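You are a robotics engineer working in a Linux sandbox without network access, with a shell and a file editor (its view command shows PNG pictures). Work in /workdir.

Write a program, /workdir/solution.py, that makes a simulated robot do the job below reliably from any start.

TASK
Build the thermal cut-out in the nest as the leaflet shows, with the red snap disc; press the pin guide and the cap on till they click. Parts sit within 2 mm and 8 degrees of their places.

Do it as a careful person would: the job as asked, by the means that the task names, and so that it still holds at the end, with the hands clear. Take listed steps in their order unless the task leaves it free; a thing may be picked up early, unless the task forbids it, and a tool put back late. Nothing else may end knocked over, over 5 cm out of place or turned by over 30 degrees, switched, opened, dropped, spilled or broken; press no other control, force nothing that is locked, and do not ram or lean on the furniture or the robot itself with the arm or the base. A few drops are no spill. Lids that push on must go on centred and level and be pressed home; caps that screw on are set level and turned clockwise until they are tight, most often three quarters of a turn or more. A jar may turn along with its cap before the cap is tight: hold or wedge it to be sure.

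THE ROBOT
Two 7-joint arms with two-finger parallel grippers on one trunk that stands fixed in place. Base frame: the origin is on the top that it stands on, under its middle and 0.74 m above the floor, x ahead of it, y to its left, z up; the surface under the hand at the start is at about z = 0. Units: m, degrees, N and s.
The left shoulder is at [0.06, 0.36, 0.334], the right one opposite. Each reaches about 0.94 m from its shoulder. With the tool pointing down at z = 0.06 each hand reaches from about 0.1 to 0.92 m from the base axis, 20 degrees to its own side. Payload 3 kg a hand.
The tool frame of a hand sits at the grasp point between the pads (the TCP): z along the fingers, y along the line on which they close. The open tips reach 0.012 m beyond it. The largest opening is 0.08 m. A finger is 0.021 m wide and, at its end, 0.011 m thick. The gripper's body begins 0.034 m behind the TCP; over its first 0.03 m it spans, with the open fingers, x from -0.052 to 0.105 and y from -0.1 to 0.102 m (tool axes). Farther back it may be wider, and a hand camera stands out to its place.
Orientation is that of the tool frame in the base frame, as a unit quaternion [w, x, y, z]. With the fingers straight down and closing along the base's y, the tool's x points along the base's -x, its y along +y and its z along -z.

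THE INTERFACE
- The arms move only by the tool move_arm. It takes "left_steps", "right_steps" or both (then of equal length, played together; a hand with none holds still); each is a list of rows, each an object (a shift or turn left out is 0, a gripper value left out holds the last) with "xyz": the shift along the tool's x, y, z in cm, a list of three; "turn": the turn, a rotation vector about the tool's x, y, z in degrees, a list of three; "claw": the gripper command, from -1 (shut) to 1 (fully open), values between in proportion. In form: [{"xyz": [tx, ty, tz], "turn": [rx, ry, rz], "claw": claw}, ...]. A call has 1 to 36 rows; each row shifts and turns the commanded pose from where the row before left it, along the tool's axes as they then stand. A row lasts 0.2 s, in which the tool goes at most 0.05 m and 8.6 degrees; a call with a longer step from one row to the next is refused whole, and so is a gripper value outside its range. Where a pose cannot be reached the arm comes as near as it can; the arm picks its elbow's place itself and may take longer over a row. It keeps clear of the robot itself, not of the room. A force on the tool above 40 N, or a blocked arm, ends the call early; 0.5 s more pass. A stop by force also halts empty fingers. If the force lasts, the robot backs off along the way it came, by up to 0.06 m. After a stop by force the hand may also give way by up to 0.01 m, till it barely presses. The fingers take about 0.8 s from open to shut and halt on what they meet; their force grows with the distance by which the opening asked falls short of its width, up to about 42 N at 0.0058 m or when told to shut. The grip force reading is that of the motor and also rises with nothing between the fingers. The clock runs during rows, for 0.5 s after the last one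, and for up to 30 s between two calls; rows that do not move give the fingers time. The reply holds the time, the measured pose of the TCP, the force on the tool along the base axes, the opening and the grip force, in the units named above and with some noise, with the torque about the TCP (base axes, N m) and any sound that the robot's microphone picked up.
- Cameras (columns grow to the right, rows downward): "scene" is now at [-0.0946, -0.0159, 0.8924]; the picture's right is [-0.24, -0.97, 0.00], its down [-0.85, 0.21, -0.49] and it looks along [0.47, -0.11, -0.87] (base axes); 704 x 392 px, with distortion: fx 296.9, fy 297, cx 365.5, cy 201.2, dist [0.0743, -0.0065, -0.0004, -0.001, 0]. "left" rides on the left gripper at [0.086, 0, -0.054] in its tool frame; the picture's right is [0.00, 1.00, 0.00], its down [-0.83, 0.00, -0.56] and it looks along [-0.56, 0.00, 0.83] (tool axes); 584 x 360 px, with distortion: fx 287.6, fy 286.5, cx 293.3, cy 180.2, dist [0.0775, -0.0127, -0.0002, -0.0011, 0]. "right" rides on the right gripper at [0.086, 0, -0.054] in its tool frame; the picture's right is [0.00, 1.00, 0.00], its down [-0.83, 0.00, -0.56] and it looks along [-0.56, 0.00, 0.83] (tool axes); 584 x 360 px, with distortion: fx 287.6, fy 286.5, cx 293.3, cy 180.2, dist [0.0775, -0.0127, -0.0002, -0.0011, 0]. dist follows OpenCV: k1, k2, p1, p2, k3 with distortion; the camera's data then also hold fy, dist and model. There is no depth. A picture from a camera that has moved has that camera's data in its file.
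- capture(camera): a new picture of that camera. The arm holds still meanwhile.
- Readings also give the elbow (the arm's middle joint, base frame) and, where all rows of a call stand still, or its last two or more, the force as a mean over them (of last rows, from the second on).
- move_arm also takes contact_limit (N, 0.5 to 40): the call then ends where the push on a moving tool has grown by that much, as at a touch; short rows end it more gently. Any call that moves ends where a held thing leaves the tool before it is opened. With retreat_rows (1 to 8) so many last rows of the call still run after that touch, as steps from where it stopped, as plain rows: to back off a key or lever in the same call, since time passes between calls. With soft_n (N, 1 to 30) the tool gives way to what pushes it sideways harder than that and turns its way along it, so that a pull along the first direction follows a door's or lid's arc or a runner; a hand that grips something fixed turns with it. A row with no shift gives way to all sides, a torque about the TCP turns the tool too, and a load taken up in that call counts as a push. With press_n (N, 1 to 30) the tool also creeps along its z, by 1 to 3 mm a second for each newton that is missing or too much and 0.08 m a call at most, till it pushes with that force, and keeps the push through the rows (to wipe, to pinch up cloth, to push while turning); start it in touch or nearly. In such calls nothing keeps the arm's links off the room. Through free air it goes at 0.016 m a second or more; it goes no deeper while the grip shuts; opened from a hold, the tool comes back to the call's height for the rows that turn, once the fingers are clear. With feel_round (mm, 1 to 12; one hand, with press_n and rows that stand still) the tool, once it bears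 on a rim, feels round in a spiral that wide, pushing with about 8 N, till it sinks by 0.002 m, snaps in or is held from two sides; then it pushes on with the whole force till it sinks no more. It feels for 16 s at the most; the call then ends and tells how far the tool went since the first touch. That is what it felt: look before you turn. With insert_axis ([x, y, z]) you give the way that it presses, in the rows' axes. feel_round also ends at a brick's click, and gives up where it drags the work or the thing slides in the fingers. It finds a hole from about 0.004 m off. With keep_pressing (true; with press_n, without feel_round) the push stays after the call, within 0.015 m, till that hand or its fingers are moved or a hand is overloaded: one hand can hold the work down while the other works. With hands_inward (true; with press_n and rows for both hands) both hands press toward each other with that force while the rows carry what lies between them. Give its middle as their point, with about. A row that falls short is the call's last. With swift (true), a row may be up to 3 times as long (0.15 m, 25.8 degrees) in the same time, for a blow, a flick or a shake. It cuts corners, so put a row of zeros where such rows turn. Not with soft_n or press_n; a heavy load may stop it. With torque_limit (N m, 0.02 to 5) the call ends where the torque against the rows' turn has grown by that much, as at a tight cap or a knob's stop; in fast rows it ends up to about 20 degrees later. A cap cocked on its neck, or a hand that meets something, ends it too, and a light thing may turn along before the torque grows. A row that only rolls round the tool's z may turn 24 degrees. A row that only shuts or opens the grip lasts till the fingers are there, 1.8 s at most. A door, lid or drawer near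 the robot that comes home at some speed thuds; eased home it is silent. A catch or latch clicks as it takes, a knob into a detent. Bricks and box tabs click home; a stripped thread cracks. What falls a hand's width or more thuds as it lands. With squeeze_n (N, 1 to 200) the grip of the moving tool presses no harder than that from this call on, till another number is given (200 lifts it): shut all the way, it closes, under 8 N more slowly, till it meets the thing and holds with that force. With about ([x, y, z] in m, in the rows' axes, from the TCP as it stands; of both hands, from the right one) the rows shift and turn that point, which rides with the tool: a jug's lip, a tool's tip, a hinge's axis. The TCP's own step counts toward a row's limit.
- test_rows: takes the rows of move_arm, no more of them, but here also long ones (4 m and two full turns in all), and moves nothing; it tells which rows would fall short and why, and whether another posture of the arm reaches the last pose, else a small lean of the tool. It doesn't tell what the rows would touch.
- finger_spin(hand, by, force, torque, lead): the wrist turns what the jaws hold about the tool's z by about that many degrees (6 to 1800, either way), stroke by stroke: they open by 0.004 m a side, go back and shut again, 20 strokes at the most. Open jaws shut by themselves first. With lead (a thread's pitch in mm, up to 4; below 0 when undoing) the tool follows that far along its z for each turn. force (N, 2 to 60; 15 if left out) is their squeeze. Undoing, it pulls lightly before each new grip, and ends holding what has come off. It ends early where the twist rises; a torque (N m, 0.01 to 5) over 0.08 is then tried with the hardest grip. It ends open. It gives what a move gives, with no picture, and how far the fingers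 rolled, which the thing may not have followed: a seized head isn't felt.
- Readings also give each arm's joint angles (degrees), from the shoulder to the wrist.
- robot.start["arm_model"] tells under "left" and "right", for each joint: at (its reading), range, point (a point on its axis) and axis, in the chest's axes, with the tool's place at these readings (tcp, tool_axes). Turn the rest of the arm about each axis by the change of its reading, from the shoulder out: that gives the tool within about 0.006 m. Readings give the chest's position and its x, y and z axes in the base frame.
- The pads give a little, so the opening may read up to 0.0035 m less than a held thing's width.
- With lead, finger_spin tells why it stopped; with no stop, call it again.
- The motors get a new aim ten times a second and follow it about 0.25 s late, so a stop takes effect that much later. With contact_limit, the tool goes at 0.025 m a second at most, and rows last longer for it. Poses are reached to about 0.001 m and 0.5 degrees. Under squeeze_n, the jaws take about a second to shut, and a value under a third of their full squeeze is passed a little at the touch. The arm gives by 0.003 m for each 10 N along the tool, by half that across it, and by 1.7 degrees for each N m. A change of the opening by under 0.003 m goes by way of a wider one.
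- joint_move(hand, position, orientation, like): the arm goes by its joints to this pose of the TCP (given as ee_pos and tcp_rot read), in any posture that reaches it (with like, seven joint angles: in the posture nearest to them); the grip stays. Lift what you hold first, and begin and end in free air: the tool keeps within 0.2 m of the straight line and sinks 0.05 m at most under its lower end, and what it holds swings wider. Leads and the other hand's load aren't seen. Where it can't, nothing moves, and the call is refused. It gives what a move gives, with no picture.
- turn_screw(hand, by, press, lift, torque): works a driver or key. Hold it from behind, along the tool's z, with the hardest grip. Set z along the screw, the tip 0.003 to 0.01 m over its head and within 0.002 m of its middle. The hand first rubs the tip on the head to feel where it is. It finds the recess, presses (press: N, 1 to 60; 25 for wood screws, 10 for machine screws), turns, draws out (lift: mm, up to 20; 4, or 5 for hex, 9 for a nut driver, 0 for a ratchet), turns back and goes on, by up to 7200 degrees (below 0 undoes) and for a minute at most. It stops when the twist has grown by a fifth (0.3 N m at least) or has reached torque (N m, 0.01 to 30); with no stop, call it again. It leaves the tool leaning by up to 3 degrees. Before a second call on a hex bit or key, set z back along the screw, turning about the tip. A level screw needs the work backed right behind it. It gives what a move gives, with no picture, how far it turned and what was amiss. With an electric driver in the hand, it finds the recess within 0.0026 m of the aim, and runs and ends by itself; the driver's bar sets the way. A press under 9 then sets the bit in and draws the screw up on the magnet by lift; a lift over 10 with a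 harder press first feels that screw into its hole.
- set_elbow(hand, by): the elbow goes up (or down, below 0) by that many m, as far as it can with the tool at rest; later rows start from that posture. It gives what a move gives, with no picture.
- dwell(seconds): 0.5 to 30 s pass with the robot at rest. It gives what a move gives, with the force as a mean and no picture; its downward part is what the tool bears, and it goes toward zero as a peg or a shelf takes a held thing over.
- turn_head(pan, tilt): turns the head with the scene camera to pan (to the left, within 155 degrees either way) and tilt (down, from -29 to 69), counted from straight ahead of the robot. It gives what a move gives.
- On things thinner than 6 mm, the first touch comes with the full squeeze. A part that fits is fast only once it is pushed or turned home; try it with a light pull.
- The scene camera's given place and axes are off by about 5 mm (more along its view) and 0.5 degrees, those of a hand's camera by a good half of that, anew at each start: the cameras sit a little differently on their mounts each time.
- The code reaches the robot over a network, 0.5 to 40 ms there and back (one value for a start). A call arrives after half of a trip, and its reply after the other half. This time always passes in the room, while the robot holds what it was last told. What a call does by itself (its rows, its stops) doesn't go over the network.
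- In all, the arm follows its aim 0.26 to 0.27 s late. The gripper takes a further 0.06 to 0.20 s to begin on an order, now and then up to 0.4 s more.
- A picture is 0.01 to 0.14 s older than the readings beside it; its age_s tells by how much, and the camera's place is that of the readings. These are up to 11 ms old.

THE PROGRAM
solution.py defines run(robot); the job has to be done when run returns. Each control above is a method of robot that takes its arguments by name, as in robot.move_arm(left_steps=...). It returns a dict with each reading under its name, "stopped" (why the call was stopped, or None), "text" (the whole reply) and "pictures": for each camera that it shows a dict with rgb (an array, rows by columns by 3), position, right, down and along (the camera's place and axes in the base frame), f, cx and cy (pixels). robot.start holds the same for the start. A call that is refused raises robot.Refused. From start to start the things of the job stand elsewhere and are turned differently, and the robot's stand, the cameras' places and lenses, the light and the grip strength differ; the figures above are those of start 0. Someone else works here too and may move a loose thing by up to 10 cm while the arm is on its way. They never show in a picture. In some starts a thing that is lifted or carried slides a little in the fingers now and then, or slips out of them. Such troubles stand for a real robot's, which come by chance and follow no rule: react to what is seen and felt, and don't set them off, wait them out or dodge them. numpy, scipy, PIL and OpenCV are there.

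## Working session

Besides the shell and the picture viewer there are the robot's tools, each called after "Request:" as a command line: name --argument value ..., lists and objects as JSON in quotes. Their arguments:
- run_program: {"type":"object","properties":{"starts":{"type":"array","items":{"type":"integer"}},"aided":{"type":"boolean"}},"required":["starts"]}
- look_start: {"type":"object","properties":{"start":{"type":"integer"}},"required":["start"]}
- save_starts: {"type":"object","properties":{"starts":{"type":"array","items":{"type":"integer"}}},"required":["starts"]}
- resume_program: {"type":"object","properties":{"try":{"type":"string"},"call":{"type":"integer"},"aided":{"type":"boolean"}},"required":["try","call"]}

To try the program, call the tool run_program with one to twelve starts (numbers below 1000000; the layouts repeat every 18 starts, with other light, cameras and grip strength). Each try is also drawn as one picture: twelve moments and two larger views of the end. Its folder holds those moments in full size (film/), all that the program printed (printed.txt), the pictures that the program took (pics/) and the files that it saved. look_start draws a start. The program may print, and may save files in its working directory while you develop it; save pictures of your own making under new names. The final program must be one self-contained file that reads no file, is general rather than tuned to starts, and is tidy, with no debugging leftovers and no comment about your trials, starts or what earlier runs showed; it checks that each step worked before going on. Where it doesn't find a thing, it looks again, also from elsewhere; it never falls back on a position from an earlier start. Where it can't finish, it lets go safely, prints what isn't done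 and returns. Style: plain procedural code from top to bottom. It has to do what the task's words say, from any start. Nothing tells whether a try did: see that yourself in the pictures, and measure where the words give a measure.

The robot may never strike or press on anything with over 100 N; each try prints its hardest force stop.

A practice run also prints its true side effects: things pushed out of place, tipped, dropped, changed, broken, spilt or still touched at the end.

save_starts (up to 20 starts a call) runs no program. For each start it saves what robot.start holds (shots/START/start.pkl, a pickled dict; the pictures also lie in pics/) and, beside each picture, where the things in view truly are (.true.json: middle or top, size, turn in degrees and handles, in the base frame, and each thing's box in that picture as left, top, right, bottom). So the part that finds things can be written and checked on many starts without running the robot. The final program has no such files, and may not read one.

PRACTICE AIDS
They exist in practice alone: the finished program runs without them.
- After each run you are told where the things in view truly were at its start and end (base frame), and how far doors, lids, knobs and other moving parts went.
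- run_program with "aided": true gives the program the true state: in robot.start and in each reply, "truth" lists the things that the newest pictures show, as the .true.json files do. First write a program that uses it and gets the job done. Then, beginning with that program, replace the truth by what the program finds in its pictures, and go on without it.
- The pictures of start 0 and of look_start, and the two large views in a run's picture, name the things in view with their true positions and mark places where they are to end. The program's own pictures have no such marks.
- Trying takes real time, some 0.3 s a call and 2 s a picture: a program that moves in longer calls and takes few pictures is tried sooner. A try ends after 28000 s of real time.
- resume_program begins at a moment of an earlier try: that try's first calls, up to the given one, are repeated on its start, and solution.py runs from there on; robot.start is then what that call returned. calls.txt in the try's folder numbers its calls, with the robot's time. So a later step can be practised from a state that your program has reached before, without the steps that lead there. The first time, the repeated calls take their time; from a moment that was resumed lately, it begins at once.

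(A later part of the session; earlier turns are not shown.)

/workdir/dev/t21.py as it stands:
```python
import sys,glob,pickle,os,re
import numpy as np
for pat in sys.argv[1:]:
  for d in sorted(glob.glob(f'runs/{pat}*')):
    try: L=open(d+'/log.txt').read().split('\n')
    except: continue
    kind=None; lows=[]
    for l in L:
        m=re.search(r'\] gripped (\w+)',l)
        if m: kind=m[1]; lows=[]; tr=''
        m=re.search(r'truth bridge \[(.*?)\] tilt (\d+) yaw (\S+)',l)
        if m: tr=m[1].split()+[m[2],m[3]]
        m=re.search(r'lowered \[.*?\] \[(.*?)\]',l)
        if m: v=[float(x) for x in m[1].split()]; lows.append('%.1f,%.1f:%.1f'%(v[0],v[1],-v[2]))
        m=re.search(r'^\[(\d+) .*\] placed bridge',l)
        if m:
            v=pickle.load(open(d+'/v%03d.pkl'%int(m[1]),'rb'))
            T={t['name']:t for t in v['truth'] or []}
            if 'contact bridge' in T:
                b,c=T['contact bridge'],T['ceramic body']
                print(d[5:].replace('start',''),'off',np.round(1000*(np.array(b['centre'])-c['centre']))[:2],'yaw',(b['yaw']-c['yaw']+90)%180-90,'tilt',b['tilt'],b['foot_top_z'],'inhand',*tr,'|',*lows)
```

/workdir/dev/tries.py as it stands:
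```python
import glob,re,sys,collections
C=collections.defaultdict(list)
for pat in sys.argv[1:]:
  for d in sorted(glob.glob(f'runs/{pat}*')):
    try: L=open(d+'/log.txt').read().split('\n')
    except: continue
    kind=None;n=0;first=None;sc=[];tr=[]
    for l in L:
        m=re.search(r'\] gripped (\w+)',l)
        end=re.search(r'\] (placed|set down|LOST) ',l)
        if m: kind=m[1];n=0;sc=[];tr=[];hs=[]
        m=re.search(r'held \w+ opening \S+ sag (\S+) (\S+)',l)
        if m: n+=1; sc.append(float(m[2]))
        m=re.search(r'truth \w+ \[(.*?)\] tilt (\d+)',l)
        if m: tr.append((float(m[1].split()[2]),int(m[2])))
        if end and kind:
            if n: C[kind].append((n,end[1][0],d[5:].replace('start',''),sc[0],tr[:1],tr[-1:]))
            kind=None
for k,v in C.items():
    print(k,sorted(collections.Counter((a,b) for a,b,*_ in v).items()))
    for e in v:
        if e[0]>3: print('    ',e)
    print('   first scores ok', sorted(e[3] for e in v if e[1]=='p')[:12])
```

Request:
run_program --starts '[117,118,119,120,121,122,123,124,125,134]' --aided true

```text
start 117: the program ran to its end; ended at 461 s after 388 calls; force stops 0; side effects: none; picture: runs/033_start117/film.png
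truly, at the start (base frame, m): ceramic body middle [0.347, 0.204, 0.012], turned 96.0 degrees; terminal block middle [0.319, 0.089, 0.007], turned -97.0 degrees; terminal block middle [0.245, 0.008, 0.007], turned -139.0 degrees; contact bridge middle [0.372, -0.002, 0.007], turned 12.0 degrees; red snap disc middle [0.206, -0.087, 0.004], turned -11.0 degrees; pin guide middle [0.472, 0.009, 0.006], turned 147.0 degrees; sensing cap middle [0.281, -0.184, 0.006], turned 60.0 degrees; leaflet middle [0.623, -0.062, 0.133], turned -91.0 degrees; blue snap disc middle [0.42, -0.08, 0.004], turned 90.0 degrees; thumb nut middle [0.44, 0.36, 0.008], turned 90.0 degrees; thumb nut middle [0.38, 0.36, 0.008], turned 90.0 degrees; cartridge heater middle [0.308, 0.358, 0.03], turned -90.0 degrees; brass spacer middle [0.44, 0.43, 0.006], turned -90.0 degrees
truly, at the end (base frame, m): ceramic body middle [0.301, -0.04, 0.028], turned 90.0 degrees; terminal block middle [0.301, -0.019, 0.029], turned 90.0 degrees; pin guide middle [0.301, -0.04, 0.04], turned 90.0 degrees; sensing cap middle [0.301, -0.04, 0.048], turned 61.0 degrees; dial thermometer middle [0.308, 0.42, 0.041], turned -90.0 degrees; cartridge heater middle [0.308, 0.358, 0.03], turned -90.0 degrees; cartridge heater middle [0.308, 0.482, 0.03], turned -90.0 degrees; brass spacer middle [0.38, 0.43, 0.006], turned -90.0 degrees; thumb nut middle [0.38, 0.36, 0.008], turned 90.0 degrees; sample switch middle [0.252, 0.398, 0.022], turned -90.0 degrees; ceramic stand-off middle [0.38, 0.495, 0.01], turned -90.0 degrees; sample switch middle [0.252, 0.354, 0.022], turned -90.0 degrees; brass spacer middle [0.44, 0.43, 0.006], turned -90.0 degrees; thumb nut middle [0.44, 0.36, 0.008], turned 90.0 degrees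; ceramic stand-off middle [0.44, 0.495, 0.01], turned -90.0 degrees; finger guard middle [0.44, 0.67, 0.036], turned -90.0 degrees
The cut-out is built.

start 118: the program ran to its end; ended at 486 s after 439 calls; force stops 0; side effects: none; picture: runs/033_start118/film.png
truly, at the start (base frame, m): ceramic body middle [0.302, 0.176, 0.012], turned -90.0 degrees; terminal block middle [0.327, -0.091, 0.007], turned 77.0 degrees; terminal block middle [0.155, -0.127, 0.007], turned 5.0 degrees; contact bridge middle [0.212, -0.317, 0.007], turned 174.0 degrees; red snap disc middle [0.18, -0.016, 0.004], turned -112.0 degrees; pin guide middle [0.186, -0.189, 0.006], turned 3.0 degrees; sensing cap middle [0.333, -0.19, 0.006], turned 105.0 degrees; leaflet middle [0.533, -0.168, 0.133], turned -89.0 degrees; blue snap disc middle [0.37, -0.13, 0.004], turned 90.0 degrees; thumb nut middle [0.39, 0.31, 0.008], turned 90.0 degrees
truly, at the end (base frame, m): ceramic body middle [0.25, -0.09, 0.028], turned -90.0 degrees; terminal block middle [0.25, -0.068, 0.029], turned 89.0 degrees; pin guide middle [0.25, -0.09, 0.04], turned 90.0 degrees; sensing cap middle [0.25, -0.09, 0.048], turned 74.0 degrees; dial thermometer middle [0.258, 0.37, 0.041], turned -90.0 degrees; ceramic stand-off middle [0.39, 0.445, 0.01], turned -90.0 degrees; ceramic stand-off middle [0.33, 0.445, 0.01], turned -90.0 degrees; brass spacer middle [0.39, 0.38, 0.006], turned -90.0 degrees; brass spacer middle [0.33, 0.38, 0.006], turned -90.0 degrees; cartridge heater middle [0.258, 0.308, 0.03], turned -90.0 degrees; thumb nut middle [0.39, 0.31, 0.008], turned 90.0 degrees; thumb nut middle [0.33, 0.31, 0.008], turned 90.0 degrees; sample switch middle [0.202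, 0.348, 0.022], turned -90.0 degrees; finger guard middle [0.39, 0.62, 0.036], turned -90.0 degrees; sample switch middle [0.202, 0.304, 0.022], turned -90.0 degrees; leaflet middle [0.573, 0.62, 0.133], turned -90.0 degrees
The cut-out is built.

start 119: the program ran to its end; ended at 666 s after 1233 calls; force stops 0; side effects: none; picture: runs/033_start119/film.png
truly, at the start (base frame, m): ceramic body middle [0.253, 0.257, 0.012], turned -92.0 degrees; terminal block middle [0.23, -0.097, 0.007], turned -17.0 degrees; terminal block middle [0.311, -0.028, 0.007], turned 61.0 degrees; contact bridge middle [0.352, 0.378, 0.007], turned -76.0 degrees; red snap disc middle [0.194, -0.031, 0.004], turned -12.0 degrees; pin guide middle [0.332, 0.192, 0.006], turned -51.0 degrees; sensing cap middle [0.243, -0.189, 0.006], turned 78.0 degrees; leaflet middle [0.584, 0.118, 0.133], turned -90.0 degrees; thumb nut middle [0.39, 0.51, 0.008], turned 90.0 degrees; thumb nut middle [0.33, 0.51, 0.008], turned 90.0 degrees; brass spacer middle [0.39, 0.58, 0.006], turned -90.0 degrees; blue snap disc middle [0.37, 0.07, 0.004], turned 90.0 degrees; brass spacer middle [0.33, 0.58, 0.006], turned -90.0 degrees
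truly, at the end (base frame, m): ceramic body middle [0.249, 0.111, 0.028], turned -90.0 degrees; terminal block middle [0.25, 0.089, 0.029], turned -90.0 degrees; terminal block middle [0.249, 0.132, 0.029], turned 90.0 degrees; red snap disc middle [0.249, 0.11, 0.046], turned -12.0 degrees; pin guide middle [0.249, 0.111, 0.04], turned 90.0 degrees; sensing cap middle [0.249, 0.111, 0.048], turned 107.0 degrees; dial thermometer middle [0.258, 0.57, 0.041], turned -90.0 degrees; cartridge heater middle [0.258, 0.508, 0.03], turned -90.0 degrees; thumb nut middle [0.39, 0.51, 0.008], turned 90.0 degrees; thumb nut middle [0.33, 0.51, 0.008], turned 90.0 degrees; brass spacer middle [0.39, 0.58, 0.006], turned -90.0 degrees; brass spacer middle [0.33, 0.58, 0.006], turned -90.0 degrees; cartridge heater middle [0.258, 0.632, 0.03], turned -90.0 degrees; ceramic stand-off middle [0.39, 0.645, 0.01], turned -90.0 degrees; ceramic stand-off middle [0.33, 0.645, 0.01], turned -90.0 degrees
The terminal has slipped from the fingers.
The cut-out is built.

start 120: the program ran to its end; ended at 811 s after 662 calls; force stops 0; side effects: none; picture: runs/033_start120/film.png
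truly, at the start (base frame, m): ceramic body middle [0.256, 0.208, 0.012], turned 7.0 degrees; terminal block middle [0.363, -0.066, 0.007], turned -169.0 degrees; terminal block middle [0.372, -0.232, 0.007], turned -167.0 degrees; contact bridge middle [0.25, -0.159, 0.007], turned 172.0 degrees; red snap disc middle [0.185, 0.015, 0.004], turned -177.0 degrees; pin guide middle [0.377, 0.103, 0.006], turned 100.0 degrees; sensing cap middle [0.509, -0.203, 0.006], turned 32.0 degrees; leaflet middle [0.607, 0.063, 0.133], turned -91.0 degrees; thumb nut middle [0.44, 0.36, 0.008], turned 90.0 degrees; thumb nut middle [0.38, 0.36, 0.008], turned 90.0 degrees; brass spacer middle [0.44, 0.43, 0.006], turned -90.0 degrees; brass spacer middle [0.38, 0.43, 0.006], turned -90.0 degrees; cartridge heater middle [0.308, 0.358, 0.03], turned -90.0 degrees; ceramic stand-off middle [0.44, 0.495, 0.01], turned -90.0 degrees; dial thermometer middle [0.308, 0.42, 0.041], turned -90.0 degrees; blue snap disc middle [0.42, -0.08, 0.004], turned 90.0 degrees
truly, at the end (base frame, m): ceramic body middle [0.301, -0.04, 0.028], turned 90.0 degrees; terminal block middle [0.3, -0.019, 0.029], turned 90.0 degrees; pin guide middle [0.301, -0.04, 0.04], turned 90.0 degrees; sensing cap middle [0.301, -0.04, 0.048], turned 124.0 degrees; dial thermometer middle [0.308, 0.42, 0.041], turned -90.0 degrees; cartridge heater middle [0.308, 0.482, 0.03], turned -90.0 degrees; cartridge heater middle [0.308, 0.358, 0.03], turned -90.0 degrees; brass spacer middle [0.38, 0.43, 0.006], turned -90.0 degrees; thumb nut middle [0.38, 0.36, 0.008], turned 90.0 degrees; sample switch middle [0.252, 0.398, 0.022], turned -90.0 degrees; ceramic stand-off middle [0.38, 0.495, 0.01], turned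 -90.0 degrees; sample switch middle [0.252, 0.354, 0.022], turned -90.0 degrees; brass spacer middle [0.44, 0.43, 0.006], turned -90.0 degrees; thumb nut middle [0.44, 0.36, 0.008], turned 90.0 degrees; ceramic stand-off middle [0.44, 0.495, 0.01], turned -90.0 degrees; finger guard middle [0.44, 0.67, 0.036], turned -90.0 degrees
The body has slipped from the fingers.
The terminal has slipped from the fingers.
The disc has slipped from the fingers.
The cut-out is built.

start 121: the program ran to its end; ended at 466 s after 462 calls; force stops 0; side effects: none; picture: runs/033_start121/film.png
truly, at the start (base frame, m): ceramic body middle [0.116, 0.17, 0.012], turned 133.0 degrees; terminal block middle [0.378, -0.085, 0.007], turned -126.0 degrees; terminal block middle [0.341, -0.313, 0.007], turned -88.0 degrees; contact bridge middle [0.431, -0.15, 0.007], turned 54.0 degrees; red snap disc middle [0.175, -0.123, 0.004], turned 86.0 degrees; pin guide middle [0.435, 0.077, 0.006], turned 75.0 degrees; sensing cap middle [0.419, -0.004, 0.006], turned -96.0 degrees; leaflet middle [0.625, 0.055, 0.133], turned -88.0 degrees; blue snap disc middle [0.42, -0.08, 0.004], turned 90.0 degrees; thumb nut middle [0.44, 0.36, 0.008], turned 90.0 degrees; thumb nut middle [0.38, 0.36, 0.008], turned 90.0 degrees
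truly, at the end (base frame, m): ceramic body middle [0.3, -0.04, 0.028], turned 90.0 degrees; terminal block middle [0.299, -0.019, 0.029], turned 90.0 degrees; pin guide middle [0.3, -0.04, 0.04], turned -90.0 degrees; sensing cap middle [0.3, -0.04, 0.048], turned -62.0 degrees; dial thermometer middle [0.308, 0.42, 0.041], turned -90.0 degrees; cartridge heater middle [0.308, 0.482, 0.03], turned -90.0 degrees; cartridge heater middle [0.308, 0.358, 0.03], turned -90.0 degrees; brass spacer middle [0.38, 0.43, 0.006], turned -90.0 degrees; thumb nut middle [0.38, 0.36, 0.008], turned 90.0 degrees; ceramic stand-off middle [0.38, 0.495, 0.01], turned -90.0 degrees; sample switch middle [0.252, 0.354, 0.022], turned -90.0 degrees; brass spacer middle [0.44, 0.43, 0.006], turned -90.0 degrees; thumb nut middle [0.44, 0.36, 0.008], turned 90.0 degrees; ceramic stand-off middle [0.44, 0.495, 0.01], turned -90.0 degrees; finger guard middle [0.44, 0.67, 0.036], turned -90.0 degrees
The cut-out is built.

start 122: the program ran to its end; ended at 456 s after 387 calls; force stops 0; side effects: none; picture: runs/033_start122/film.png
truly, at the start (base frame, m): ceramic body middle [0.311, 0.241, 0.012], turned 0.0 degrees; terminal block middle [0.19, -0.02, 0.007], turned 121.0 degrees; terminal block middle [0.13, -0.052, 0.007], turned -14.0 degrees; contact bridge middle [0.339, -0.047, 0.007], turned 7.0 degrees; red snap disc middle [0.43, -0.038, 0.004], turned 82.0 degrees; pin guide middle [0.122, 0.061, 0.006], turned -151.0 degrees; sensing cap middle [0.205, -0.131, 0.006], turned -173.0 degrees; leaflet middle [0.583, 0.122, 0.133], turned -90.0 degrees; thumb nut middle [0.39, 0.46, 0.008], turned 90.0 degrees; thumb nut middle [0.33, 0.46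, 0.008], turned 90.0 degrees; blue snap disc middle [0.37, 0.02, 0.004], turned 90.0 degrees; cartridge heater middle [0.258, 0.458, 0.03], turned -90.0 degrees; brass spacer middle [0.39, 0.53, 0.006], turned -90.0 degrees; dial thermometer middle [0.258, 0.52, 0.041], turned -90.0 degrees; brass spacer middle [0.33, 0.53, 0.006], turned -90.0 degrees
truly, at the end (base frame, m): ceramic body middle [0.25, 0.061, 0.028], turned -90.0 degrees; terminal block middle [0.25, 0.083, 0.029], turned 90.0 degrees; red snap disc middle [0.25, 0.061, 0.046], turned -158.0 degrees; pin guide middle [0.25, 0.061, 0.04], turned 90.0 degrees; sensing cap middle [0.25, 0.061, 0.048], turned -142.0 degrees; dial thermometer middle [0.258, 0.52, 0.041], turned -90.0 degrees; thumb nut middle [0.39, 0.46, 0.008], turned 90.0 degrees; thumb nut middle [0.33, 0.46, 0.008], turned 90.0 degrees; brass spacer middle [0.39, 0.53, 0.006], turned -90.0 degrees; brass spacer middle [0.33, 0.53, 0.006], turned -90.0 degrees; cartridge heater middle [0.258, 0.582, 0.03], turned -90.0 degrees; ceramic stand-off middle [0.39, 0.595, 0.01], turned -90.0 degrees; ceramic stand-off middle [0.33, 0.595, 0.01], turned -90.0 degrees
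The cut-out is built.

start 123: the program ran to its end; ended at 426 s after 368 calls; force stops 0; side effects: none; picture: runs/033_start123/film.png
truly, at the start (base frame, m): ceramic body middle [0.282, 0.283, 0.012], turned -37.0 degrees; terminal block middle [0.279, -0.012, 0.007], turned 152.0 degrees; terminal block middle [0.217, -0.05, 0.007], turned -36.0 degrees; contact bridge middle [0.47, -0.025, 0.007], turned -6.0 degrees; red snap disc middle [0.195, 0.099, 0.004], turned -111.0 degrees; pin guide middle [0.479, 0.082, 0.006], turned -179.0 degrees; sensing cap middle [0.415, -0.172, 0.006], turned -42.0 degrees; leaflet middle [0.626, 0.049, 0.133], turned -92.0 degrees; thumb nut middle [0.44, 0.51, 0.008], turned 90.0 degrees; thumb nut middle [0.38, 0.51, 0.008], turned 90.0 degrees; cartridge heater middle [0.308, 0.508, 0.03], turned -90.0 degrees; dial thermometer middle [0.308, 0.57, 0.041], turned -90.0 degrees; blue snap disc middle [0.42, 0.07, 0.004], turned 90.0 degrees; brass spacer middle [0.44, 0.58, 0.006], turned -90.0 degrees; sample switch middle [0.252, 0.504, 0.022], turned -90.0 degrees; brass spacer middle [0.38, 0.58, 0.006], turned -90.0 degrees
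truly, at the end (base frame, m): ceramic body middle [0.3, 0.11, 0.028], turned -90.0 degrees; terminal block middle [0.3, 0.132, 0.029], turned 90.0 degrees; terminal block middle [0.3, 0.088, 0.029], turned -90.0 degrees; contact bridge middle [0.299, 0.11, 0.035], turned 91.0 degrees; red snap disc middle [0.3, 0.111, 0.046], turned -141.0 degrees; pin guide middle [0.3, 0.11, 0.04], turned -90.0 degrees; sensing cap middle [0.3, 0.11, 0.048], turned 17.0 degrees; dial thermometer middle [0.308, 0.57, 0.041], turned -90.0 degrees; cartridge heater middle [0.308, 0.508, 0.03], turned -90.0 degrees; thumb nut middle [0.38, 0.51, 0.008], turned 90.0 degrees; thumb nut middle [0.44, 0.51, 0.008], turned 90.0 degrees; sample switch middle [0.252, 0.548, 0.022], turned -90.0 degrees; brass spacer middle [0.38, 0.58, 0.006], turned -90.0 degrees; cartridge heater middle [0.308, 0.632, 0.03], turned -90.0 degrees; sample switch middle [0.252, 0.592, 0.022], turned -90.0 degrees; brass spacer middle [0.44, 0.58, 0.006], turned -90.0 degrees
The cut-out is built.

start 124: the program ran to its end; ended at 443 s after 397 calls; force stops 0; side effects: none; picture: runs/033_start124/film.png
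truly, at the start (base frame, m): ceramic body middle [0.361, 0.033, 0.012], turned -138.0 degrees; terminal block middle [0.089, 0.108, 0.007], turned 57.0 degrees; terminal block middle [0.312, -0.081, 0.007], turned 38.0 degrees; contact bridge middle [0.196, 0.306, 0.007], turned 142.0 degrees; red snap disc middle [0.335, 0.239, 0.004], turned 180.0 degrees; pin guide middle [0.16, 0.152, 0.006], turned 94.0 degrees; sensing cap middle [0.193, -0.024, 0.006], turned 95.0 degrees; leaflet middle [0.541, 0.157, 0.133], turned -94.0 degrees; thumb nut middle [0.39, 0.56, 0.008], turned 90.0 degrees; thumb nut middle [0.33, 0.56, 0.008], turned 90.0 degrees; brass spacer middle [0.39, 0.63, 0.006], turned -90.0 degrees; brass spacer middle [0.33, 0.63, 0.006], turned -90.0 degrees; blue snap disc middle [0.37, 0.12, 0.004], turned 90.0 degrees; ceramic stand-off middle [0.39, 0.695, 0.01], turned -90.0 degrees
truly, at the end (base frame, m): ceramic body middle [0.25, 0.161, 0.028], turned -90.0 degrees; terminal block middle [0.25, 0.139, 0.029], turned -90.0 degrees; terminal block middle [0.25, 0.183, 0.029], turned 90.0 degrees; contact bridge middle [0.249, 0.16, 0.035], turned 90.0 degrees; red snap disc middle [0.25, 0.16, 0.046], turned -154.0 degrees; pin guide middle [0.25, 0.161, 0.04], turned 90.0 degrees; sensing cap middle [0.25, 0.161, 0.048], turned 94.0 degrees; cartridge heater middle [0.258, 0.558, 0.03], turned -90.0 degrees; dial thermometer middle [0.258, 0.62, 0.041], turned -90.0 degrees; thumb nut middle [0.33, 0.56, 0.008], turned 90.0 degrees; thumb nut middle [0.39, 0.56, 0.008], turned 90.0 degrees; brass spacer middle [0.33, 0.63, 0.006], turned -90.0 degrees; brass spacer middle [0.39, 0.63, 0.006], turned -90.0 degrees; leaflet middle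 [0.541, 0.157, 0.133], turned -94.0 degrees; cartridge heater middle [0.258, 0.682, 0.03], turned -90.0 degrees; ceramic stand-off middle [0.33, 0.695, 0.01], turned -90.0 degrees
The cut-out is built.

start 125: the program ran to its end; ended at 510 s after 425 calls; force stops 0; side effects: none; picture: runs/033_start125/film.png
truly, at the start (base frame, m): ceramic body middle [0.422, 0.126, 0.012], turned -84.0 degrees; terminal block middle [0.162, -0.121, 0.007], turned 52.0 degrees; terminal block middle [0.217, 0.121, 0.007], turned -15.0 degrees; contact bridge middle [0.192, 0.179, 0.007], turned 5.0 degrees; red snap disc middle [0.19, -0.012, 0.004], turned -174.0 degrees; pin guide middle [0.286, -0.067, 0.006], turned -36.0 degrees; sensing cap middle [0.439, -0.141, 0.006], turned -135.0 degrees; leaflet middle [0.59, 0.143, 0.133], turned -98.0 degrees; thumb nut middle [0.44, 0.46, 0.008], turned 90.0 degrees; thumb nut middle [0.38, 0.46, 0.008], turned 90.0 degrees; blue snap disc middle [0.42, 0.02, 0.004], turned 90.0 degrees; brass spacer middle [0.44, 0.53, 0.006], turned -90.0 degrees; dial thermometer middle [0.308, 0.52, 0.041], turned -90.0 degrees; cartridge heater middle [0.308, 0.458, 0.03], turned -90.0 degrees; brass spacer middle [0.38, 0.53, 0.006], turned -90.0 degrees; ceramic stand-off middle [0.44, 0.595, 0.01], turned -90.0 degrees
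truly, at the end (base frame, m): ceramic body middle [0.3, 0.06, 0.028], turned 90.0 degrees; terminal block middle [0.3, 0.082, 0.029], turned 90.0 degrees; terminal block middle [0.3, 0.039, 0.029], turned -90.0 degrees; red snap disc middle [0.301, 0.06, 0.046], turned -144.0 degrees; pin guide middle [0.3, 0.06, 0.04], turned -90.0 degrees; sensing cap middle [0.3, 0.06, 0.048], turned -106.0 degrees; dial thermometer middle [0.308, 0.52, 0.041], turned -90.0 degrees; cartridge heater middle [0.308, 0.458, 0.03], turned -90.0 degrees; thumb nut middle [0.38, 0.46, 0.008], turned 90.0 degrees; thumb nut middle [0.44, 0.46, 0.008], turned 90.0 degrees; cartridge heater middle [0.308, 0.582, 0.03], turned -90.0 degrees; brass spacer middle [0.38, 0.53, 0.006], turned -90.0 degrees; brass spacer middle [0.44, 0.53, 0.006], turned -90.0 degrees; ceramic stand-off middle [0.38, 0.595, 0.01], turned -90.0 degrees; sample switch middle [0.252, 0.586, 0.022], turned -90.0 degrees; ceramic stand-off middle [0.44, 0.595, 0.01], turned -90.0 degrees
The cut-out is built.

start 134: the program ran to its end; ended at 530 s after 573 calls; force stops 0; side effects: none; picture: runs/033_start134/film.png
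truly, at the start (base frame, m): ceramic body middle [0.067, 0.121, 0.012], turned -4.0 degrees; terminal block middle [0.069, -0.244, 0.007], turned -82.0 degrees; terminal block middle [0.318, -0.263, 0.007], turned 98.0 degrees; contact bridge middle [0.269, -0.083, 0.007], turned -173.0 degrees; red snap disc middle [0.346, 0.045, 0.004], turned 153.0 degrees; pin guide middle [0.096, -0.099, 0.006], turned 28.0 degrees; sensing cap middle [0.176, 0.121, 0.006], turned 13.0 degrees; thumb nut middle [0.34, 0.41, 0.008], turned 90.0 degrees; leaflet middle [0.502, 0.009, 0.133], turned -88.0 degrees; brass spacer middle [0.34, 0.48, 0.006], turned -90.0 degrees; thumb nut middle [0.28, 0.41, 0.008], turned 90.0 degrees; ceramic stand-off middle [0.34, 0.545, 0.01], turned -90.0 degrees; brass spacer middle [0.28, 0.48, 0.006], turned -90.0 degrees; leaflet middle [0.524, 0.72, 0.133], turned -90.0 degrees; ceramic stand-off middle [0.28, 0.545, 0.01], turned -90.0 degrees
truly, at the end (base frame, m): ceramic body middle [0.2, 0.01, 0.028], turned -90.0 degrees; terminal block middle [0.2, -0.012, 0.029], turned -90.0 degrees; terminal block middle [0.201, 0.032, 0.029], turned 90.0 degrees; red snap disc middle [0.201, 0.01, 0.046], turned 33.0 degrees; pin guide middle [0.2, 0.01, 0.04], turned -90.0 degrees; sensing cap middle [0.2, 0.01, 0.048], turned -16.0 degrees; thumb nut middle [0.34, 0.41, 0.008], turned 90.0 degrees; thumb nut middle [0.28, 0.41, 0.008], turned 90.0 degrees; brass spacer middle [0.34, 0.48, 0.006], turned -90.0 degrees; brass spacer middle [0.28, 0.48, 0.006], turned -90.0 degrees; ceramic stand-off middle [0.34, 0.545, 0.01], turned -90.0 degrees; ceramic stand-off middle [0.28, 0.545, 0.01], turned -90.0 degrees; leaflet middle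 [0.524, 0.72, 0.133], turned -90.0 degrees; finger guard middle [0.34, 0.72, 0.036], turned -90.0 degrees
The cut-out is built.
```

```bash
cd /workdir; python3 dev/sum.py 033 200; python3 dev/t21.py 033; python3 dev/tries.py 033 | tail -30
```

```text
== 033_start117 [388 461s 468w] end | lowers 8 placed 7 plans 9 failed tests 0
   [153] plan aside terminal left [237.45 17.17 13.6 -48.26 0. ] to [200. 0.15 0. 121.74 0. ] cost 5.61
   [170] set down terminal [ 0.4 -0.22 -0.6 0.11 0.03 -0.42]
   [241] plan aside guide left [469. 11.62 16.46 -33.2 22. ] to [380. 60.15 0. -83.2 0. ] cost 4.32
   [259] set down guide [ 0.09 -0.34 -0.29 -0.15 0.19 -0.27]
== 033_start118 [439 486s 570w] end | lowers 8 placed 7 plans 11 failed tests 38
   [98] hover body [297.66 178.05 0. 82.9 0. ] [ 2.12 4.12 0. 0. 0. -7.61] 0.07
   [105] found again body [300.25 229.59 0. -90.28 0. ] 0.69
   [107] plan aside body right [300.24 227.07 15.41 89.72 12. ] to [380. 130.09 0. 89.72 0. ] cost 3.32
   [126] set down body [-0.92 -0.31 0.62 0.13 0.15 -0.05]
   [270] plan aside bridge left [ 214.15 -315.11 18.41 -140.16 12. ] to [300. 30.09 0. -55.16 0. ] cost 3.81
   [289] set down bridge [-0.99 -0.59 0.12 -0.04 0.13 -0.23]
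== 033_start119 [1233 666s 1061w] end | lowers 12 placed 7 plans 14 failed tests 717
   [133] hover terminal [310.6 -30.66 0. 60.57 0. ] [-1.96 -1.1 0. 0. 0. -0. ] 0.01
   [140] found again terminal [231.52 -32.09 0. 101.63 0. ] 0.69
   [144] plan aside terminal left [ 231.51 -32.04 13.6 -168.37 0. ] to [280. -29.93 0. 101.63 0. ] cost 2.27
   [163] set down terminal [-0.86 -0.26 -0.3 -0.01 0.11 -0.07]
   [248] LOST terminal [229.58 -96.78 0. -17.58 0. ] [246.4 -0.7 69.8 -59.9 0.11]
   [265] RECOVER terminal [237.99 -48.74] 4 [238.36 -66.9 0.42 -35.65 2.5 ] [-0.02 -0.04 1. ] 0.61
   [829] plan aside bridge right [354.17 375.68 18.41 118.73 12. ] to [280. -29.93 0. -76.27 0. ] cost 5.39
   [849] RECOVER bridge [352.96 377.89] 0 False False 0
   [849] no plan bridge 0
== 033_start120 [662 811s 766w] end | lowers 13 placed 7 plans 13 failed tests 13
   [131] hover body [251.63 207.01 0. 7.51 0. ] [-5.11 -0.2 0. 0. 0. -0.18] 0.05
   [142] found again body [213.03 166.07 0. 10.05 0. ] 0.75
   [156] plan aside body right [213.03 166.07 13.6 100.05 0. ] to [300. 180.23 0. 110.05 0. ] cost 2.47
   [179] LOST body [213.57 166.73 0. 10.28 0. ] [260.5 173.9 58.1 154.46 0.16]
   [196] RECOVER body [237.03 170.32] 4 [ 254.94 173.92 0.23 -121.96 0.54] [0. 0.01 1. ] 0.27
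   [316] LOST terminal [ 371.8 -231.98 0. -166.95 0. ] [ 321.3 -135.2 70.3 -118.31 0.57]
   [333] RECOVER terminal [ 346.55 -183.59] 4 [ 359.53 -195.8 0.16 -152.51 0.91] [0.01 0.01 1. ] 0.67
   [395] plan aside terminal left [ 364.45 -66.51 15.41 -170.1 12. ] to [ 380. -139.77 0. -70.1 0. ] cost 3.09
   [416] set down terminal [-0.12 0.25 -1.9 -0.04 0.28 0.42]
   [442] held terminal opening 10.90 sag -2.00 0.43
   [453] placed terminal [301.27 -61.56 22. -91.49 0. ] [ 0.97 1.79 0. 0. 0. -1.45] 0.60
   [561] LOST disc [184.57 15.26 0. -0. 0. ] [297.6 -38.3 80.3 90.4 0.57]
   [578] RECOVER disc [212.83 1.87] 4 [214.71 -61.1 0.28 125.89 1.05] [0.02 0. 1. ] 0.64
== 033_start121 [462 466s 520w] end | lowers 13 placed 7 plans 9 failed tests 61
   [243] plan aside terminal right [376.75 -85.67 13.6 144.38 0. ] to [240. 80.15 0. 134.38 0. ] cost 3.27
   [263] set down terminal [-0.52 1.05 -1.6 0.09 -0.21 -0.03]
== 033_start122 [387 456s 502w] end | lowers 8 placed 7 plans 9 failed tests 1
   [163] plan aside terminal left [ 189.52 -20.49 13.6 -149.92 0. ] to [360. 100.07 0. 170.08 0. ] cost 1.71
   [181] set down terminal [-0.13 0.28 0.3 0.01 0.16 0.31]
   [254] placed bridge [249.89 60.88 28. 94.78 0. ] [ 0.62 -0.81 0. 0. 0. 4.67] 0.64
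== 033_start123 [368 426s 473w] end | lowers 12 placed 7 plans 7 failed tests 0
== 033_start124 [397 443s 423w] end | lowers 9 placed 7 plans 9 failed tests 16
   [101] plan aside body right [357.41 28.45 16.98 41.9 30. ] to [300. 0.23 0. 91.9 0. ] cost 4.68
   [120] set down body [-0.56 -0.02 0.07 0.11 -0.16 0.36]
   [222] plan aside bridge right [198.8 305.07 18.41 157.1 12. ] to [300. 40.23 0. -87.9 0. ] cost 3.73
   [241] set down bridge [ 0.11 -0.56 0.09 0.02 -0.14 0. ]
== 033_start125 [425 510s 539w] end | lowers 13 placed 7 plans 7 failed tests 0
== 033_start134 [573 530s 576w] end | lowers 9 placed 9 plans 10 failed tests 143
   [229] plan aside body right [ 70.13 120.94 15.41 176.02 12. ] to [260. 129.84 0. -53.98 0. ] cost 2.80
   [260] set down body [ 0.45 0.06 -0.08 0.32 -0.02 -0.06]
   [323] held terminal opening 10.80 sag -1.00 0.35
   [338] plan aside terminal left [ 68.59 -235.6 17.09 -81.4 33. ] to [ 240. -150.16 0. 178.6 0. ] cost 5.47
   [358] set down terminal [0.01 1.15 0.22 0.02 0.23 0.26]
   [402] placed terminal [200.3 -13.4 22. -90.22 0. ] [2.27 0.02 0. 0. 0. 0.07] 0.51
   [405] placed terminal [200.56 -13.41 22. -89.36 0. ] [2.28 0.28 0. 0. 0. 0.93] 0.53
033_117 off [0. 0.] yaw 0.0 tilt 0 [0.028, 0.042] inhand 0.03 0.03 -0.3 1 0.22 | -0.3,-0.0:-0.0
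033_118 off [0. 0.] yaw 0.0 tilt 0 [0.028, 0.042] inhand -0.36 -0.06 -0.2 0 -0.01 | -0.2,-0.3:-0.2
033_119 off [-1. -1.] yaw 2.0 tilt 0 [0.028, 0.042] inhand 0.53 0.29 -0.5 0 2.27 | -1.2,-0.4:-0.2
033_120 off [-1.  0.] yaw 1.0 tilt 0 [0.028, 0.042] inhand 0.42 -0.24 -0.3 0 1.14 | 0.1,-0.1:0.1
033_121 off [0. 0.] yaw 0.0 tilt 0 [0.028, 0.042] inhand -0.64 -0.49 0.2 0 -0.90 | -1.0,-0.1:0.1
033_122 off [0. 0.] yaw 1.0 tilt 0 [0.028, 0.042] inhand -0.41 -0.1 -0.2 1 0.13 | -0.7,-1.1:0.1
033_123 off [0. 1.] yaw 1.0 tilt 0 [0.028, 0.042] inhand -0.39 0.49 -0.3 1 0.78 | -0.8,-0.1:-0.1
033_124 off [0. 0.] yaw 0.0 tilt 0 [0.028, 0.042] inhand 0.36 -0.05 -0.2 0 0.30 | 0.0,0.5:3.5 -0.6,0.3:-0.4
033_125 off [0. 0.] yaw 1.0 tilt 0 [0.028, 0.042] inhand 1.07 -0.41 0.21 0 1.15 | -0.5,-0.3:0.1
033_134 off [0. 1.] yaw 0.0 tilt 0 [0.028, 0.042] inhand 1.14 -0.14 -0.2 1 0.66 | 0.6,-1.1:0.0
body [((1, 'p'), 10)]
   first scores ok [0.43, 0.46, 0.47, 0.48, 0.52, 0.55, 0.55, 0.59, 0.62, 0.62]
terminal [((1, 'p'), 16), ((2, 'p'), 2), ((3, 'p'), 1), ((6, 'p'), 1)]
     (6, 'p', '033_125', 0.39, [(0.41, 0)], [(-0.14, 0)])
   first scores ok [0.35, 0.38, 0.38, 0.39, 0.41, 0.41, 0.43, 0.44, 0.45, 0.45, 0.45, 0.47]
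bridge [((1, 'p'), 10)]
   first scores ok [0.45, 0.47, 0.48, 0.55, 0.55, 0.56, 0.57, 0.64, 0.65, 0.75]
guide [((1, 'p'), 10)]
   first scores ok [0.47, 0.49, 0.49, 0.51, 0.56, 0.56, 0.57, 0.58, 0.6, 0.61]
disc [((1, 'p'), 8), ((2, 'p'), 2)]
   first scores ok [0.55, 0.6, 0.62, 0.63, 0.63, 0.65, 0.66, 0.67, 0.68, 0.73]
cap [((1, 'p'), 10)]
   first scores ok [0.37, 0.49, 0.5, 0.53, 0.56, 0.57, 0.58, 0.6, 0.65, 0.74]
```

```bash
cd /workdir; grep -v "settled" runs/033_start119/log.txt | awk -F'[][ ]' '$2>=300 && $2<=1130' | sed 's/  */ /g' | awk '{k=$4 $5; if ($4=="test") {c[$5 substr($0,index($0,"]")+1,40)]++; if (c[$5 substr($0,index($0,"]")+1,40)]>1) next}; print}' | cut -c1-230 | awk 'NR<25 || !/test/ || NR%6==0' | head -90
```

```text
[302 365s 387w] placed terminal [249.88 88.65 22. -87.54 0. ] [0.61 0.38 0. 0. 0. 2.54] 0.69
[303 365s 388w] test right [353.3 378.18 19.1 103.39 0. ] row 2, 3 (row 2: the arm would meet the other arm; short by 0.05 m and 2.0 degrees; another posture of the arm reaches the last pose)
[315 365s 395w] test right [353.3 378.18 19.1 118.39 0. ] row 2, 3 (row 2: the arm would meet the other arm; short by 0.05 m and 4.0 degrees; another posture of the arm reaches the last pose)
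[327 365s 402w] test right [353.3 378.18 19.1 133.39 0. ] row 2, 3 (row 2: the arm would meet the other arm; short by 0.05 m and 7.0 degrees; another posture of the arm reaches the last pose)
[339 365s 409w] test right [353.3 378.18 19.1 88.39 0. ] row 2, 3 (row 2: the arm would meet the other arm; short by 0.05 m and 0.0 degrees; another posture of the arm reaches the last pose)
[351 365s 414w] test right [353.3 378.18 19.1 73.39 0. ] row 2, 3 (row 2: the arm would meet the other arm; short by 0.049 m and 2.0 degrees; another posture of the arm reaches the last pose)
[363 365s 420w] test right [353.3 378.18 19.1 58.39 0. ] row 2, 3 (row 2: the arm would meet the other arm; short by 0.049 m and 5.0 degrees; another posture of the arm reaches the last pose)
[375 365s 427w] test right [353.3 378.18 19.1 163.39 0. ] row 2, 3 (row 2: the arm would meet the other arm; short by 0.052 m and 12.0 degrees; another posture of the arm reaches the last pose)
[387 365s 435w] test right [353.3 378.18 19.1 148.39 0. ] row 2, 3 (row 2: the arm would meet the other arm; short by 0.05 m and 9.0 degrees; another posture of the arm reaches the last pose)
[411 365s 447w] test right [353.3 378.18 19.1 43.39 0. ] row 2, 3 (row 2: the arm would meet the other arm; short by 0.049 m and 7.0 degrees; another posture of the arm reaches the last pose)
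[447 365s 464w] test right [ 353.3 378.18 19.1 -136.61 0. ] row 3, 4 (row 3: the arm would meet the other arm; short by 0.054 m and 23.0 degrees; another posture of the arm reaches the last pose)
[483 365s 497w] test right [353.3 378.18 19.1 -16.61 0. ] row 2, 3 (row 2: the arm would meet the other arm; short by 0.05 m and 17.0 degrees; another posture of the arm reaches the last pose)
[498 379s 509w] plan bridge left [353.3 378.18 19.1 -76.61 0. ] cost 8.78
[503 384s 514w] seen bridge [352.48 378.33 0. -76.83 0. ] moved 0.84 score 0.85 0.85
[504 384s 514w] test left [352.48 378.33 51.9 -76.83 0. ] row 2 (row 2: joint 4 at its end (1 is at the shoulder); short by 0.018 m and 0.0 degrees; another posture of the arm reaches the last pose)
[518 388s 518w] test right [352.48 378.33 19.1 103.17 0. ] row 3 (row 3: the arm would meet the other arm; short by 0.096 m and 12.0 degrees; another posture of the arm reaches the last pose)
[530 388s 526w] test right [352.48 378.33 19.1 118.17 0. ] row 3 (row 3: the arm would meet the other arm; short by 0.096 m and 14.0 degrees; another posture of the arm reaches the last pose)
[542 388s 537w] test right [352.48 378.33 19.1 133.17 0. ] row 3 (row 3: the arm would meet the other arm; short by 0.096 m and 14.0 degrees; another posture of the arm reaches the last pose)
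[554 388s 547w] test right [352.48 378.33 19.1 88.17 0. ] row 3 (row 3: the arm would meet the other arm; short by 0.096 m and 10.0 degrees; another posture of the arm reaches the last pose)
[566 388s 555w] test right [352.48 378.33 19.1 73.17 0. ] row 3 (row 3: the arm would meet the other arm; short by 0.096 m and 8.0 degrees; another posture of the arm reaches the last pose)
[578 388s 563w] test right [352.48 378.33 19.1 163.17 0. ] row 3 (row 3: the arm would meet the other arm; short by 0.089 m and 18.0 degrees; another posture of the arm reaches the last pose)
[590 388s 577w] test right [352.48 378.33 19.1 58.17 0. ] row 3 (row 3: the arm would meet the other arm; short by 0.096 m and 6.0 degrees; another posture of the arm reaches the last pose)
[602 388s 585w] test right [352.48 378.33 19.1 148.17 0. ] row 3 (row 3: the arm would meet the other arm; short by 0.096 m and 16.0 degrees; another posture of the arm reaches the last pose)
[626 388s 602w] test right [352.48 378.33 19.1 43.17 0. ] row 3 (row 3: the arm would meet the other arm; short by 0.096 m and 4.0 degrees; another posture of the arm reaches the last pose)
[711 388s 668w] plan bridge left [352.48 378.33 19.1 -46.83 0. ] cost 9.03
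[716 404s 671w] seen bridge [352.96 377.89 0. -76.27 0. ] moved 0.66 score 0.80 0.80
[730 411s 680w] joint move left [15.2, -50.7, -22.0, 154.4, -17.5, 74.9, 5.9]
[731 413s 681w] now [-11.1, -46.3, -0.1, 155.0, -0.2, 71.5, -11.1]
[780 413s 720w] test right [352.96 377.89 16.6 73.73 0. ] row 3, 4 (row 3: the arm would meet the other arm; short by 0.099 m and 8.0 degrees; another posture of the arm reaches the last pose)
[829 413s 759w] plan aside bridge right [354.17 375.68 18.41 118.73 12. ] to [280. -29.93 0. -76.27 0. ] cost 5.39
[832 422s 761w] test right [377. 334.04 130. 118.73 0. ] row 2 (row 2: the arm would meet the other arm; short by 0.071 m and 10.0 degrees; no clear posture reaches the last pose from here; it does with the tool turned by [13.0, 7
[839 424s 765w] test right [ 361.57 423.49 177.76 -126.65 0. ] row 3 (row 3: the arm would meet the other arm; short by 0.166 m and 45.0 degrees; no clear posture reaches the last pose from here)
[845 424s 768w] test right [343.99 406.78 186.23 73.35 0. ] row 3 (row 3: the arm would meet the other arm; short by 0.15 m and 13.0 degrees; no clear posture reaches the last pose from here; it does with the tool turned by [14.0,
[849 424s 770w] RECOVER bridge [352.96 377.89] 0 False False 0
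[849 424s 770w] no plan bridge 0
[869 440s 792w] survey [('spare disc', [370.0, 69.0, -0.0], 0.67), ('disc', [195.0, -33.0, -0.0], 0.61), ('cap', [244.0, -190.0, -0.0], 0.55), ('guide', [332.0, 191.0, -52.0], 0.51), ('bridge', [353.0, 378.0, -77.0], 0.67)]
[918 440s 830w] test right [353.11 377.93 19.1 73.21 0. ] row 2, 3 (row 2: the arm would meet the other arm; short by 0.135 m and 18.0 degrees; another posture of the arm reaches the last pose)
[1050 440s 911w] test right [353.11 377.93 19.1 -16.79 0. ] row 2 (row 2: the arm would meet the other arm; short by 0.009 m and 1.0 degrees; another posture of the arm reaches the last pose)
[1065 469s 918w] plan bridge left [353.11 377.93 19.1 88.21 0. ] cost 9.44
[1070 475s 922w] seen bridge [352.35 378.48 0. -76.78 0. ] moved 0.94 score 0.84 0.84
[1075 480s 926w] hover bridge [352.31 378.45 0. -76.55 0. ] [ 0.02 -0.05 0. 0. 0. 0.23] 0.72
[1080 485s 929w] gripped bridge opening 6.60 [-0.05 -0.19 -0.3 0. 0.16 -0.09]
[1085 494s 936w] turned -1.75
[1085 494s 936w] held bridge opening 6.60 sag -0.50 0.55
[1085 494s 936w] truth bridge [ 0.53 0.29 -0.5 ] tilt 0 yaw 2.27
[1085 494s 936w] carrier [ 0.88 -0.74 0. 0. 0. 0.05] 0.74
[1088 499s 939w] lowered [0. 0.] [-1.24 -0.39 0.2 0.18 -0.02 -0.11] [-0.2, -0.8, 1.1]
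[1093 504s 942w] placed bridge [249.8 110.04 28. 92.03 0. ] [-0.53 0.27 0. 0. 0. 2.05] 0.65
[1095 508s 944w] joint move left [-62.9, -62.7, 39.8, 152.6, 34.9, 84.5, -45.5]
[1096 510s 946w] now [-11.2, -46.5, 0.0, 155.1, -0.1, 71.3, -11.1]
[1098 510s 946w] plan guide right [331.71 191.39 15.6 38.15 0. ] cost 2.70
[1103 517s 950w] seen guide [331.36 191.79 0. -51.44 0. ] moved 0.53 score 0.67 0.67
[1108 521s 953w] hover guide [332.06 191.8 0. -51.56 0. ] [ 0.43 0.55 0. 0. 0. -0.13] 0.66
[1118 532s 959w] gripped guide opening 45.30 [ 0.11 -0.04 0.3 0.15 -0.43 -0.25]
[1123 539s 966w] held guide opening 45.30 sag 0.00 0.56
[1123 539s 966w] truth guide [-0.07 -0.38 0.45] tilt 0 yaw 0.12
[1123 539s 966w] carrier [ 0.84 0.06 0. 0. 0. -0.13] 0.48
[1125 543s 969w] sound: heard snap
[1125 543s 969w] lowered [0. 0.] [ 0.01 0.59 -0.1 0.19 0.2 -0.09] [-1.1, 0.4, -1.2]
```

```bash
cd /workdir; grep -h "placed terminal\|drawn" runs/033_*/log.txt | sed 's/  */ /g' | cut -c1-140; grep -h "pressed" runs/033_*/log.txt | sed 's/  */ /g' | cut -c1-140
```

```text
[146 187s 240w] drawn [-1.13 0.7 0.2 -0. 0.33 -0.22] [-0.7, 0.2, -0.5]
[151 192s 244w] placed terminal [300.98 -61.65 22. -88. 0. ] [0.73 0.64 0. 0. 0. 1.08] 0.67
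[201 253s 301w] drawn [-0.74 -0.55 0. 0.02 -0.23 0.23] [0.7, 0.0, 1.8]
[206 258s 308w] placed terminal [300.39 -17.5 22. 89.81 0. ] [ 0.84 -0.75 0. 0. 0. -0.59] 0.73
[189 241s 326w] drawn [ 0.48 -0.16 0.2 0.05 -0.17 -0.07] [0.7, -1.1, 0.7]
[194 246s 331w] placed terminal [250.54 -67.04 22. 90.33 0. ] [ 1.08 -0.09 0. 0. 0. 0.73] 0.60
[223 278s 362w] drawn [ 1.1 0.34 0. -0.09 -0.11 0.18] [0.5, 0.0, 0.4]
[228 283s 366w] placed terminal [ 249.79 -112.16 22. -90.68 0. ] [ 1.23 -0.36 0. 0. 0. -0.38] 0.56
[215 259s 298w] drawn [-1.11 0.2 -0. 0.35 0.04 -0.02] [0.2, -0.6, 0.7]
[220 264s 303w] placed terminal [248.93 131.93 22. 90.13 0. ] [1.2 0.56 0. 0. 0. 0.15] 0.64
[297 360s 384w] drawn [ 0.53 -0.78 -0.01 0.14 -0.05 -0. ] [-0.5, 0.2, -0.3]
[302 365s 387w] placed terminal [249.88 88.65 22. -87.54 0. ] [0.61 0.38 0. 0. 0. 2.54] 0.69
[388 493s 536w] drawn [ 1.2 0.52 -2.8 0.15 -0.01 0.03] [0.2, -0.5, 0.1]
[393 498s 539w] placed terminal [298.78 -18.07 22. 88.29 0. ] [ 1.1 -0.03 0. 0. 0. -1.42] 0.64
[448 562s 588w] drawn [ 1.35 -1.33 0.1 0.11 0.08 0.29] [-0.9, -0.4, 1.2]
[453 567s 591w] placed terminal [301.27 -61.56 22. -91.49 0. ] [ 0.97 1.79 0. 0. 0. -1.45] 0.60
[233 217s 322w] drawn [ 0.45 -0.26 -1.1 -0.25 -0.24 -0.42] [-0.3, 0.7, -0.4]
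[238 223s 325w] placed terminal [298.32 -61.97 22. -87.35 0. ] [ 0.74 -0.72 0. 0. 0. 3.07] 0.68
[292 289s 378w] drawn [-0.6 0.06 -0.01 -0.05 -0.27 -0.04] [0.6, 0.5, 0.0]
[297 294s 382w] placed terminal [298.49 -18.75 22. 89.87 0. ] [ 0.17 0.56 0. 0. 0. -0.09] 0.70
[156 199s 277w] drawn [-0.25 0.2 0. 0.1 0.03 0.26] [-0.1, -0.2, 0.4]
[161 204s 282w] placed terminal [249.64 39.17 22. -89.81 0. ] [0.13 0.48 0. 0. 0. 0.34] 0.68
[213 267s 340w] drawn [-0.96 -0.48 0.1 -0.1 -0.02 0.18] [0.7, -0.7, 0.3]
[218 272s 348w] placed terminal [249.53 82.02 22. 89.17 0. ] [ 0.51 -0.14 0. 0. 0. -0.53] 0.62
[152 198s 269w] drawn [-0.39 -0.28 0. -0.06 0.16 0.2 ] [0.3, -0.3, 0.1]
[157 203s 274w] placed terminal [300.05 131.61 22. 89.73 0. ] [ 0.76 -0.1 0. 0. 0. 0.18] 0.72
[186 235s 304w] drawn [-0.71 0.03 0.1 -0.03 -0.37 0.06] [0.4, 0.6, -0.4]
[191 240s 308w] placed terminal [300.58 87.59 22. -89.72 0. ] [0.48 0.51 0. 0. 0. 0.39] 0.69
[183 212s 234w] drawn [-1.41 0.19 0.1 0.17 -0.07 -0.25] [-0.3, -0.8, -0.5]
[188 217s 239w] placed terminal [249.58 182.17 22. 89.79 0. ] [0.75 0.21 0. 0. 0. 0.69] 0.64
[214 249s 267w] drawn [ 0.88 -0.09 -0. -0.21 -0.01 -0.12] [0.4, -0.4, 1.0]
[219 255s 272w] placed terminal [249.4 137.99 22. -90.99 0. ] [ 0.88 -0. 0. 0. 0. -0.47] 0.65
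[198 249s 322w] drawn [-0.08 0.34 -0.2 -0.05 -0.18 0.12] [0.4, 0.1, -0.1]
[203 254s 327w] placed terminal [298.37 37.67 22. -88.89 0. ] [ 0.56 -0.89 0. 0. 0. 1.4 ] 0.71
[246 302s 371w] drawn [ 0.92 -0.28 -0.11 -0.01 0.06 0.07] [-0.3, -0.3, -0.1]
[251 308s 375w] placed terminal [300.32 81.92 22. 93.75 0. ] [ 0.88 -0.64 0. 0. 0. 3.68] 0.66
[331 244s 361w] drawn [ 0.66 0.57 -0.1 -0. -0. 0.08] [0.0, -0.4, -0.3]
[336 249s 364w] placed terminal [201.19 32.5 22. 89.78 0. ] [ 1.03 -0.83 0. 0. 0. 0.11] 0.57
[397 327s 425w] drawn [-1.36 0.02 0. -0.29 0.03 0.2 ] [0.0, -0.4, 0.0]
[402 333s 429w] placed terminal [200.3 -13.4 22. -90.22 0. ] [2.27 0.02 0. 0. 0. 0.07] 0.51
[405 335s 431w] placed terminal [200.56 -13.41 22. -89.36 0. ] [2.28 0.28 0. 0. 0. 0.93] 0.53
[408 337s 433w] placed terminal [200.22 -12.15 22. -89.63 0. ] [ 1.03 -0.07 0. 0. 0. 0.66] 0.49
[304 376s 401w] pressed guide left 15 [-0.11 0.21 -0. -0.11 -0.23 0.24] [-1.7, 4.7, 14.7] True
[382 454s 463w] pressed cap left 15 [ 0.27 0.34 0. -0.2 -0.3 -0.15] [-3.5, 4.5, 14.4] True
[364 409s 501w] pressed guide left 15 [-0.05 0.37 -0.1 -0.35 -0.1 0.24] [0.6, 2.9, 13.8] True
[433 478s 564w] pressed cap left 15 [-0.03 -0.14 0.1 -0.16 0.03 -0.13] [-0.8, 5.2, 15.5] True
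[1136 557s 979w] pressed guide right 15 [ 0.37 -0.3 0.3 -0.06 -0.1 0.24] [-1.1, -5.1, 15.1] True
[1227 658s 1056w] pressed cap right 15 [-0.19 -0.8 -0.3 0.06 0.1 -0.11] [0.1, -2.5, 14.6] True
[535 660s 656w] pressed guide left 15 [-0.8 0.81 0.1 0.16 -0.02 0.24] [-4.1, 3.5, 15.9] True
[656 803s 761w] pressed cap left 15 [-0.16 -0.24 -0.1 -0.14 0.18 -0.05] [-1.6, 4.7, 14.6] True
[376 380s 449w] pressed guide left 15 [-0.15 0.15 0.2 -0.04 -0.32 -0.05] [-0.5, 4.2, 13.6] True
[456 458s 514w] pressed cap left 15 [-0.71 1.69 -0.1 0.16 -0.02 -0.24] [-2.2, 4.8, 14.9] True
[295 354s 420w] pressed guide right 15 [-0.16 -0.31 0.1 0.25 -0.04 -0.4 ] [-1.7, -4.5, 15.5] True
[381 449s 498w] pressed cap right 15 [-0.05 -1.03 0. 0.31 -0.35 -0.31] [-2.7, -2.1, 14.5] True
[272 327s 388w] pressed guide right 15 [-1.12 0.41 0.3 0. 0. 0.14] [-0.2, -2.5, 16.0] True
[361 413s 463w] pressed cap right 15 [-1.24 -0.42 0.1 0.09 -0.07 -0.19] [-0.6, -4.4, 15.5] True
[319 365s 361w] pressed guide right 15 [-1.34 -0.34 0.1 0.32 0.07 -0.07] [0.5, -2.7, 12.6] True
[391 436s 417w] pressed cap right 15 [-0.15 -1.05 -0. 0.13 -0.22 0.11] [-1.6, -5.4, 14.4] True
[332 409s 457w] pressed guide right 15 [-0.84 -0.13 0.1 -0.16 -0.02 -0.35] [-3.0, -5.0, 13.8] True
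[419 502s 533w] pressed cap right 15 [-0.11 -0.4 -0.1 0. 0. -0.28] [-2.3, -1.8, 13.5] True
[483 427s 506w] pressed guide right 15 [ 0.21 -1. -0. 0.03 -0.16 0.07] [-1.5, -3.7, 11.8] True
[566 521s 571w] pressed cap right 15 [-0.21 -0.55 0.1 0.35 -0.09 -0.23] [1.8, -2.7, 14.7] True
```

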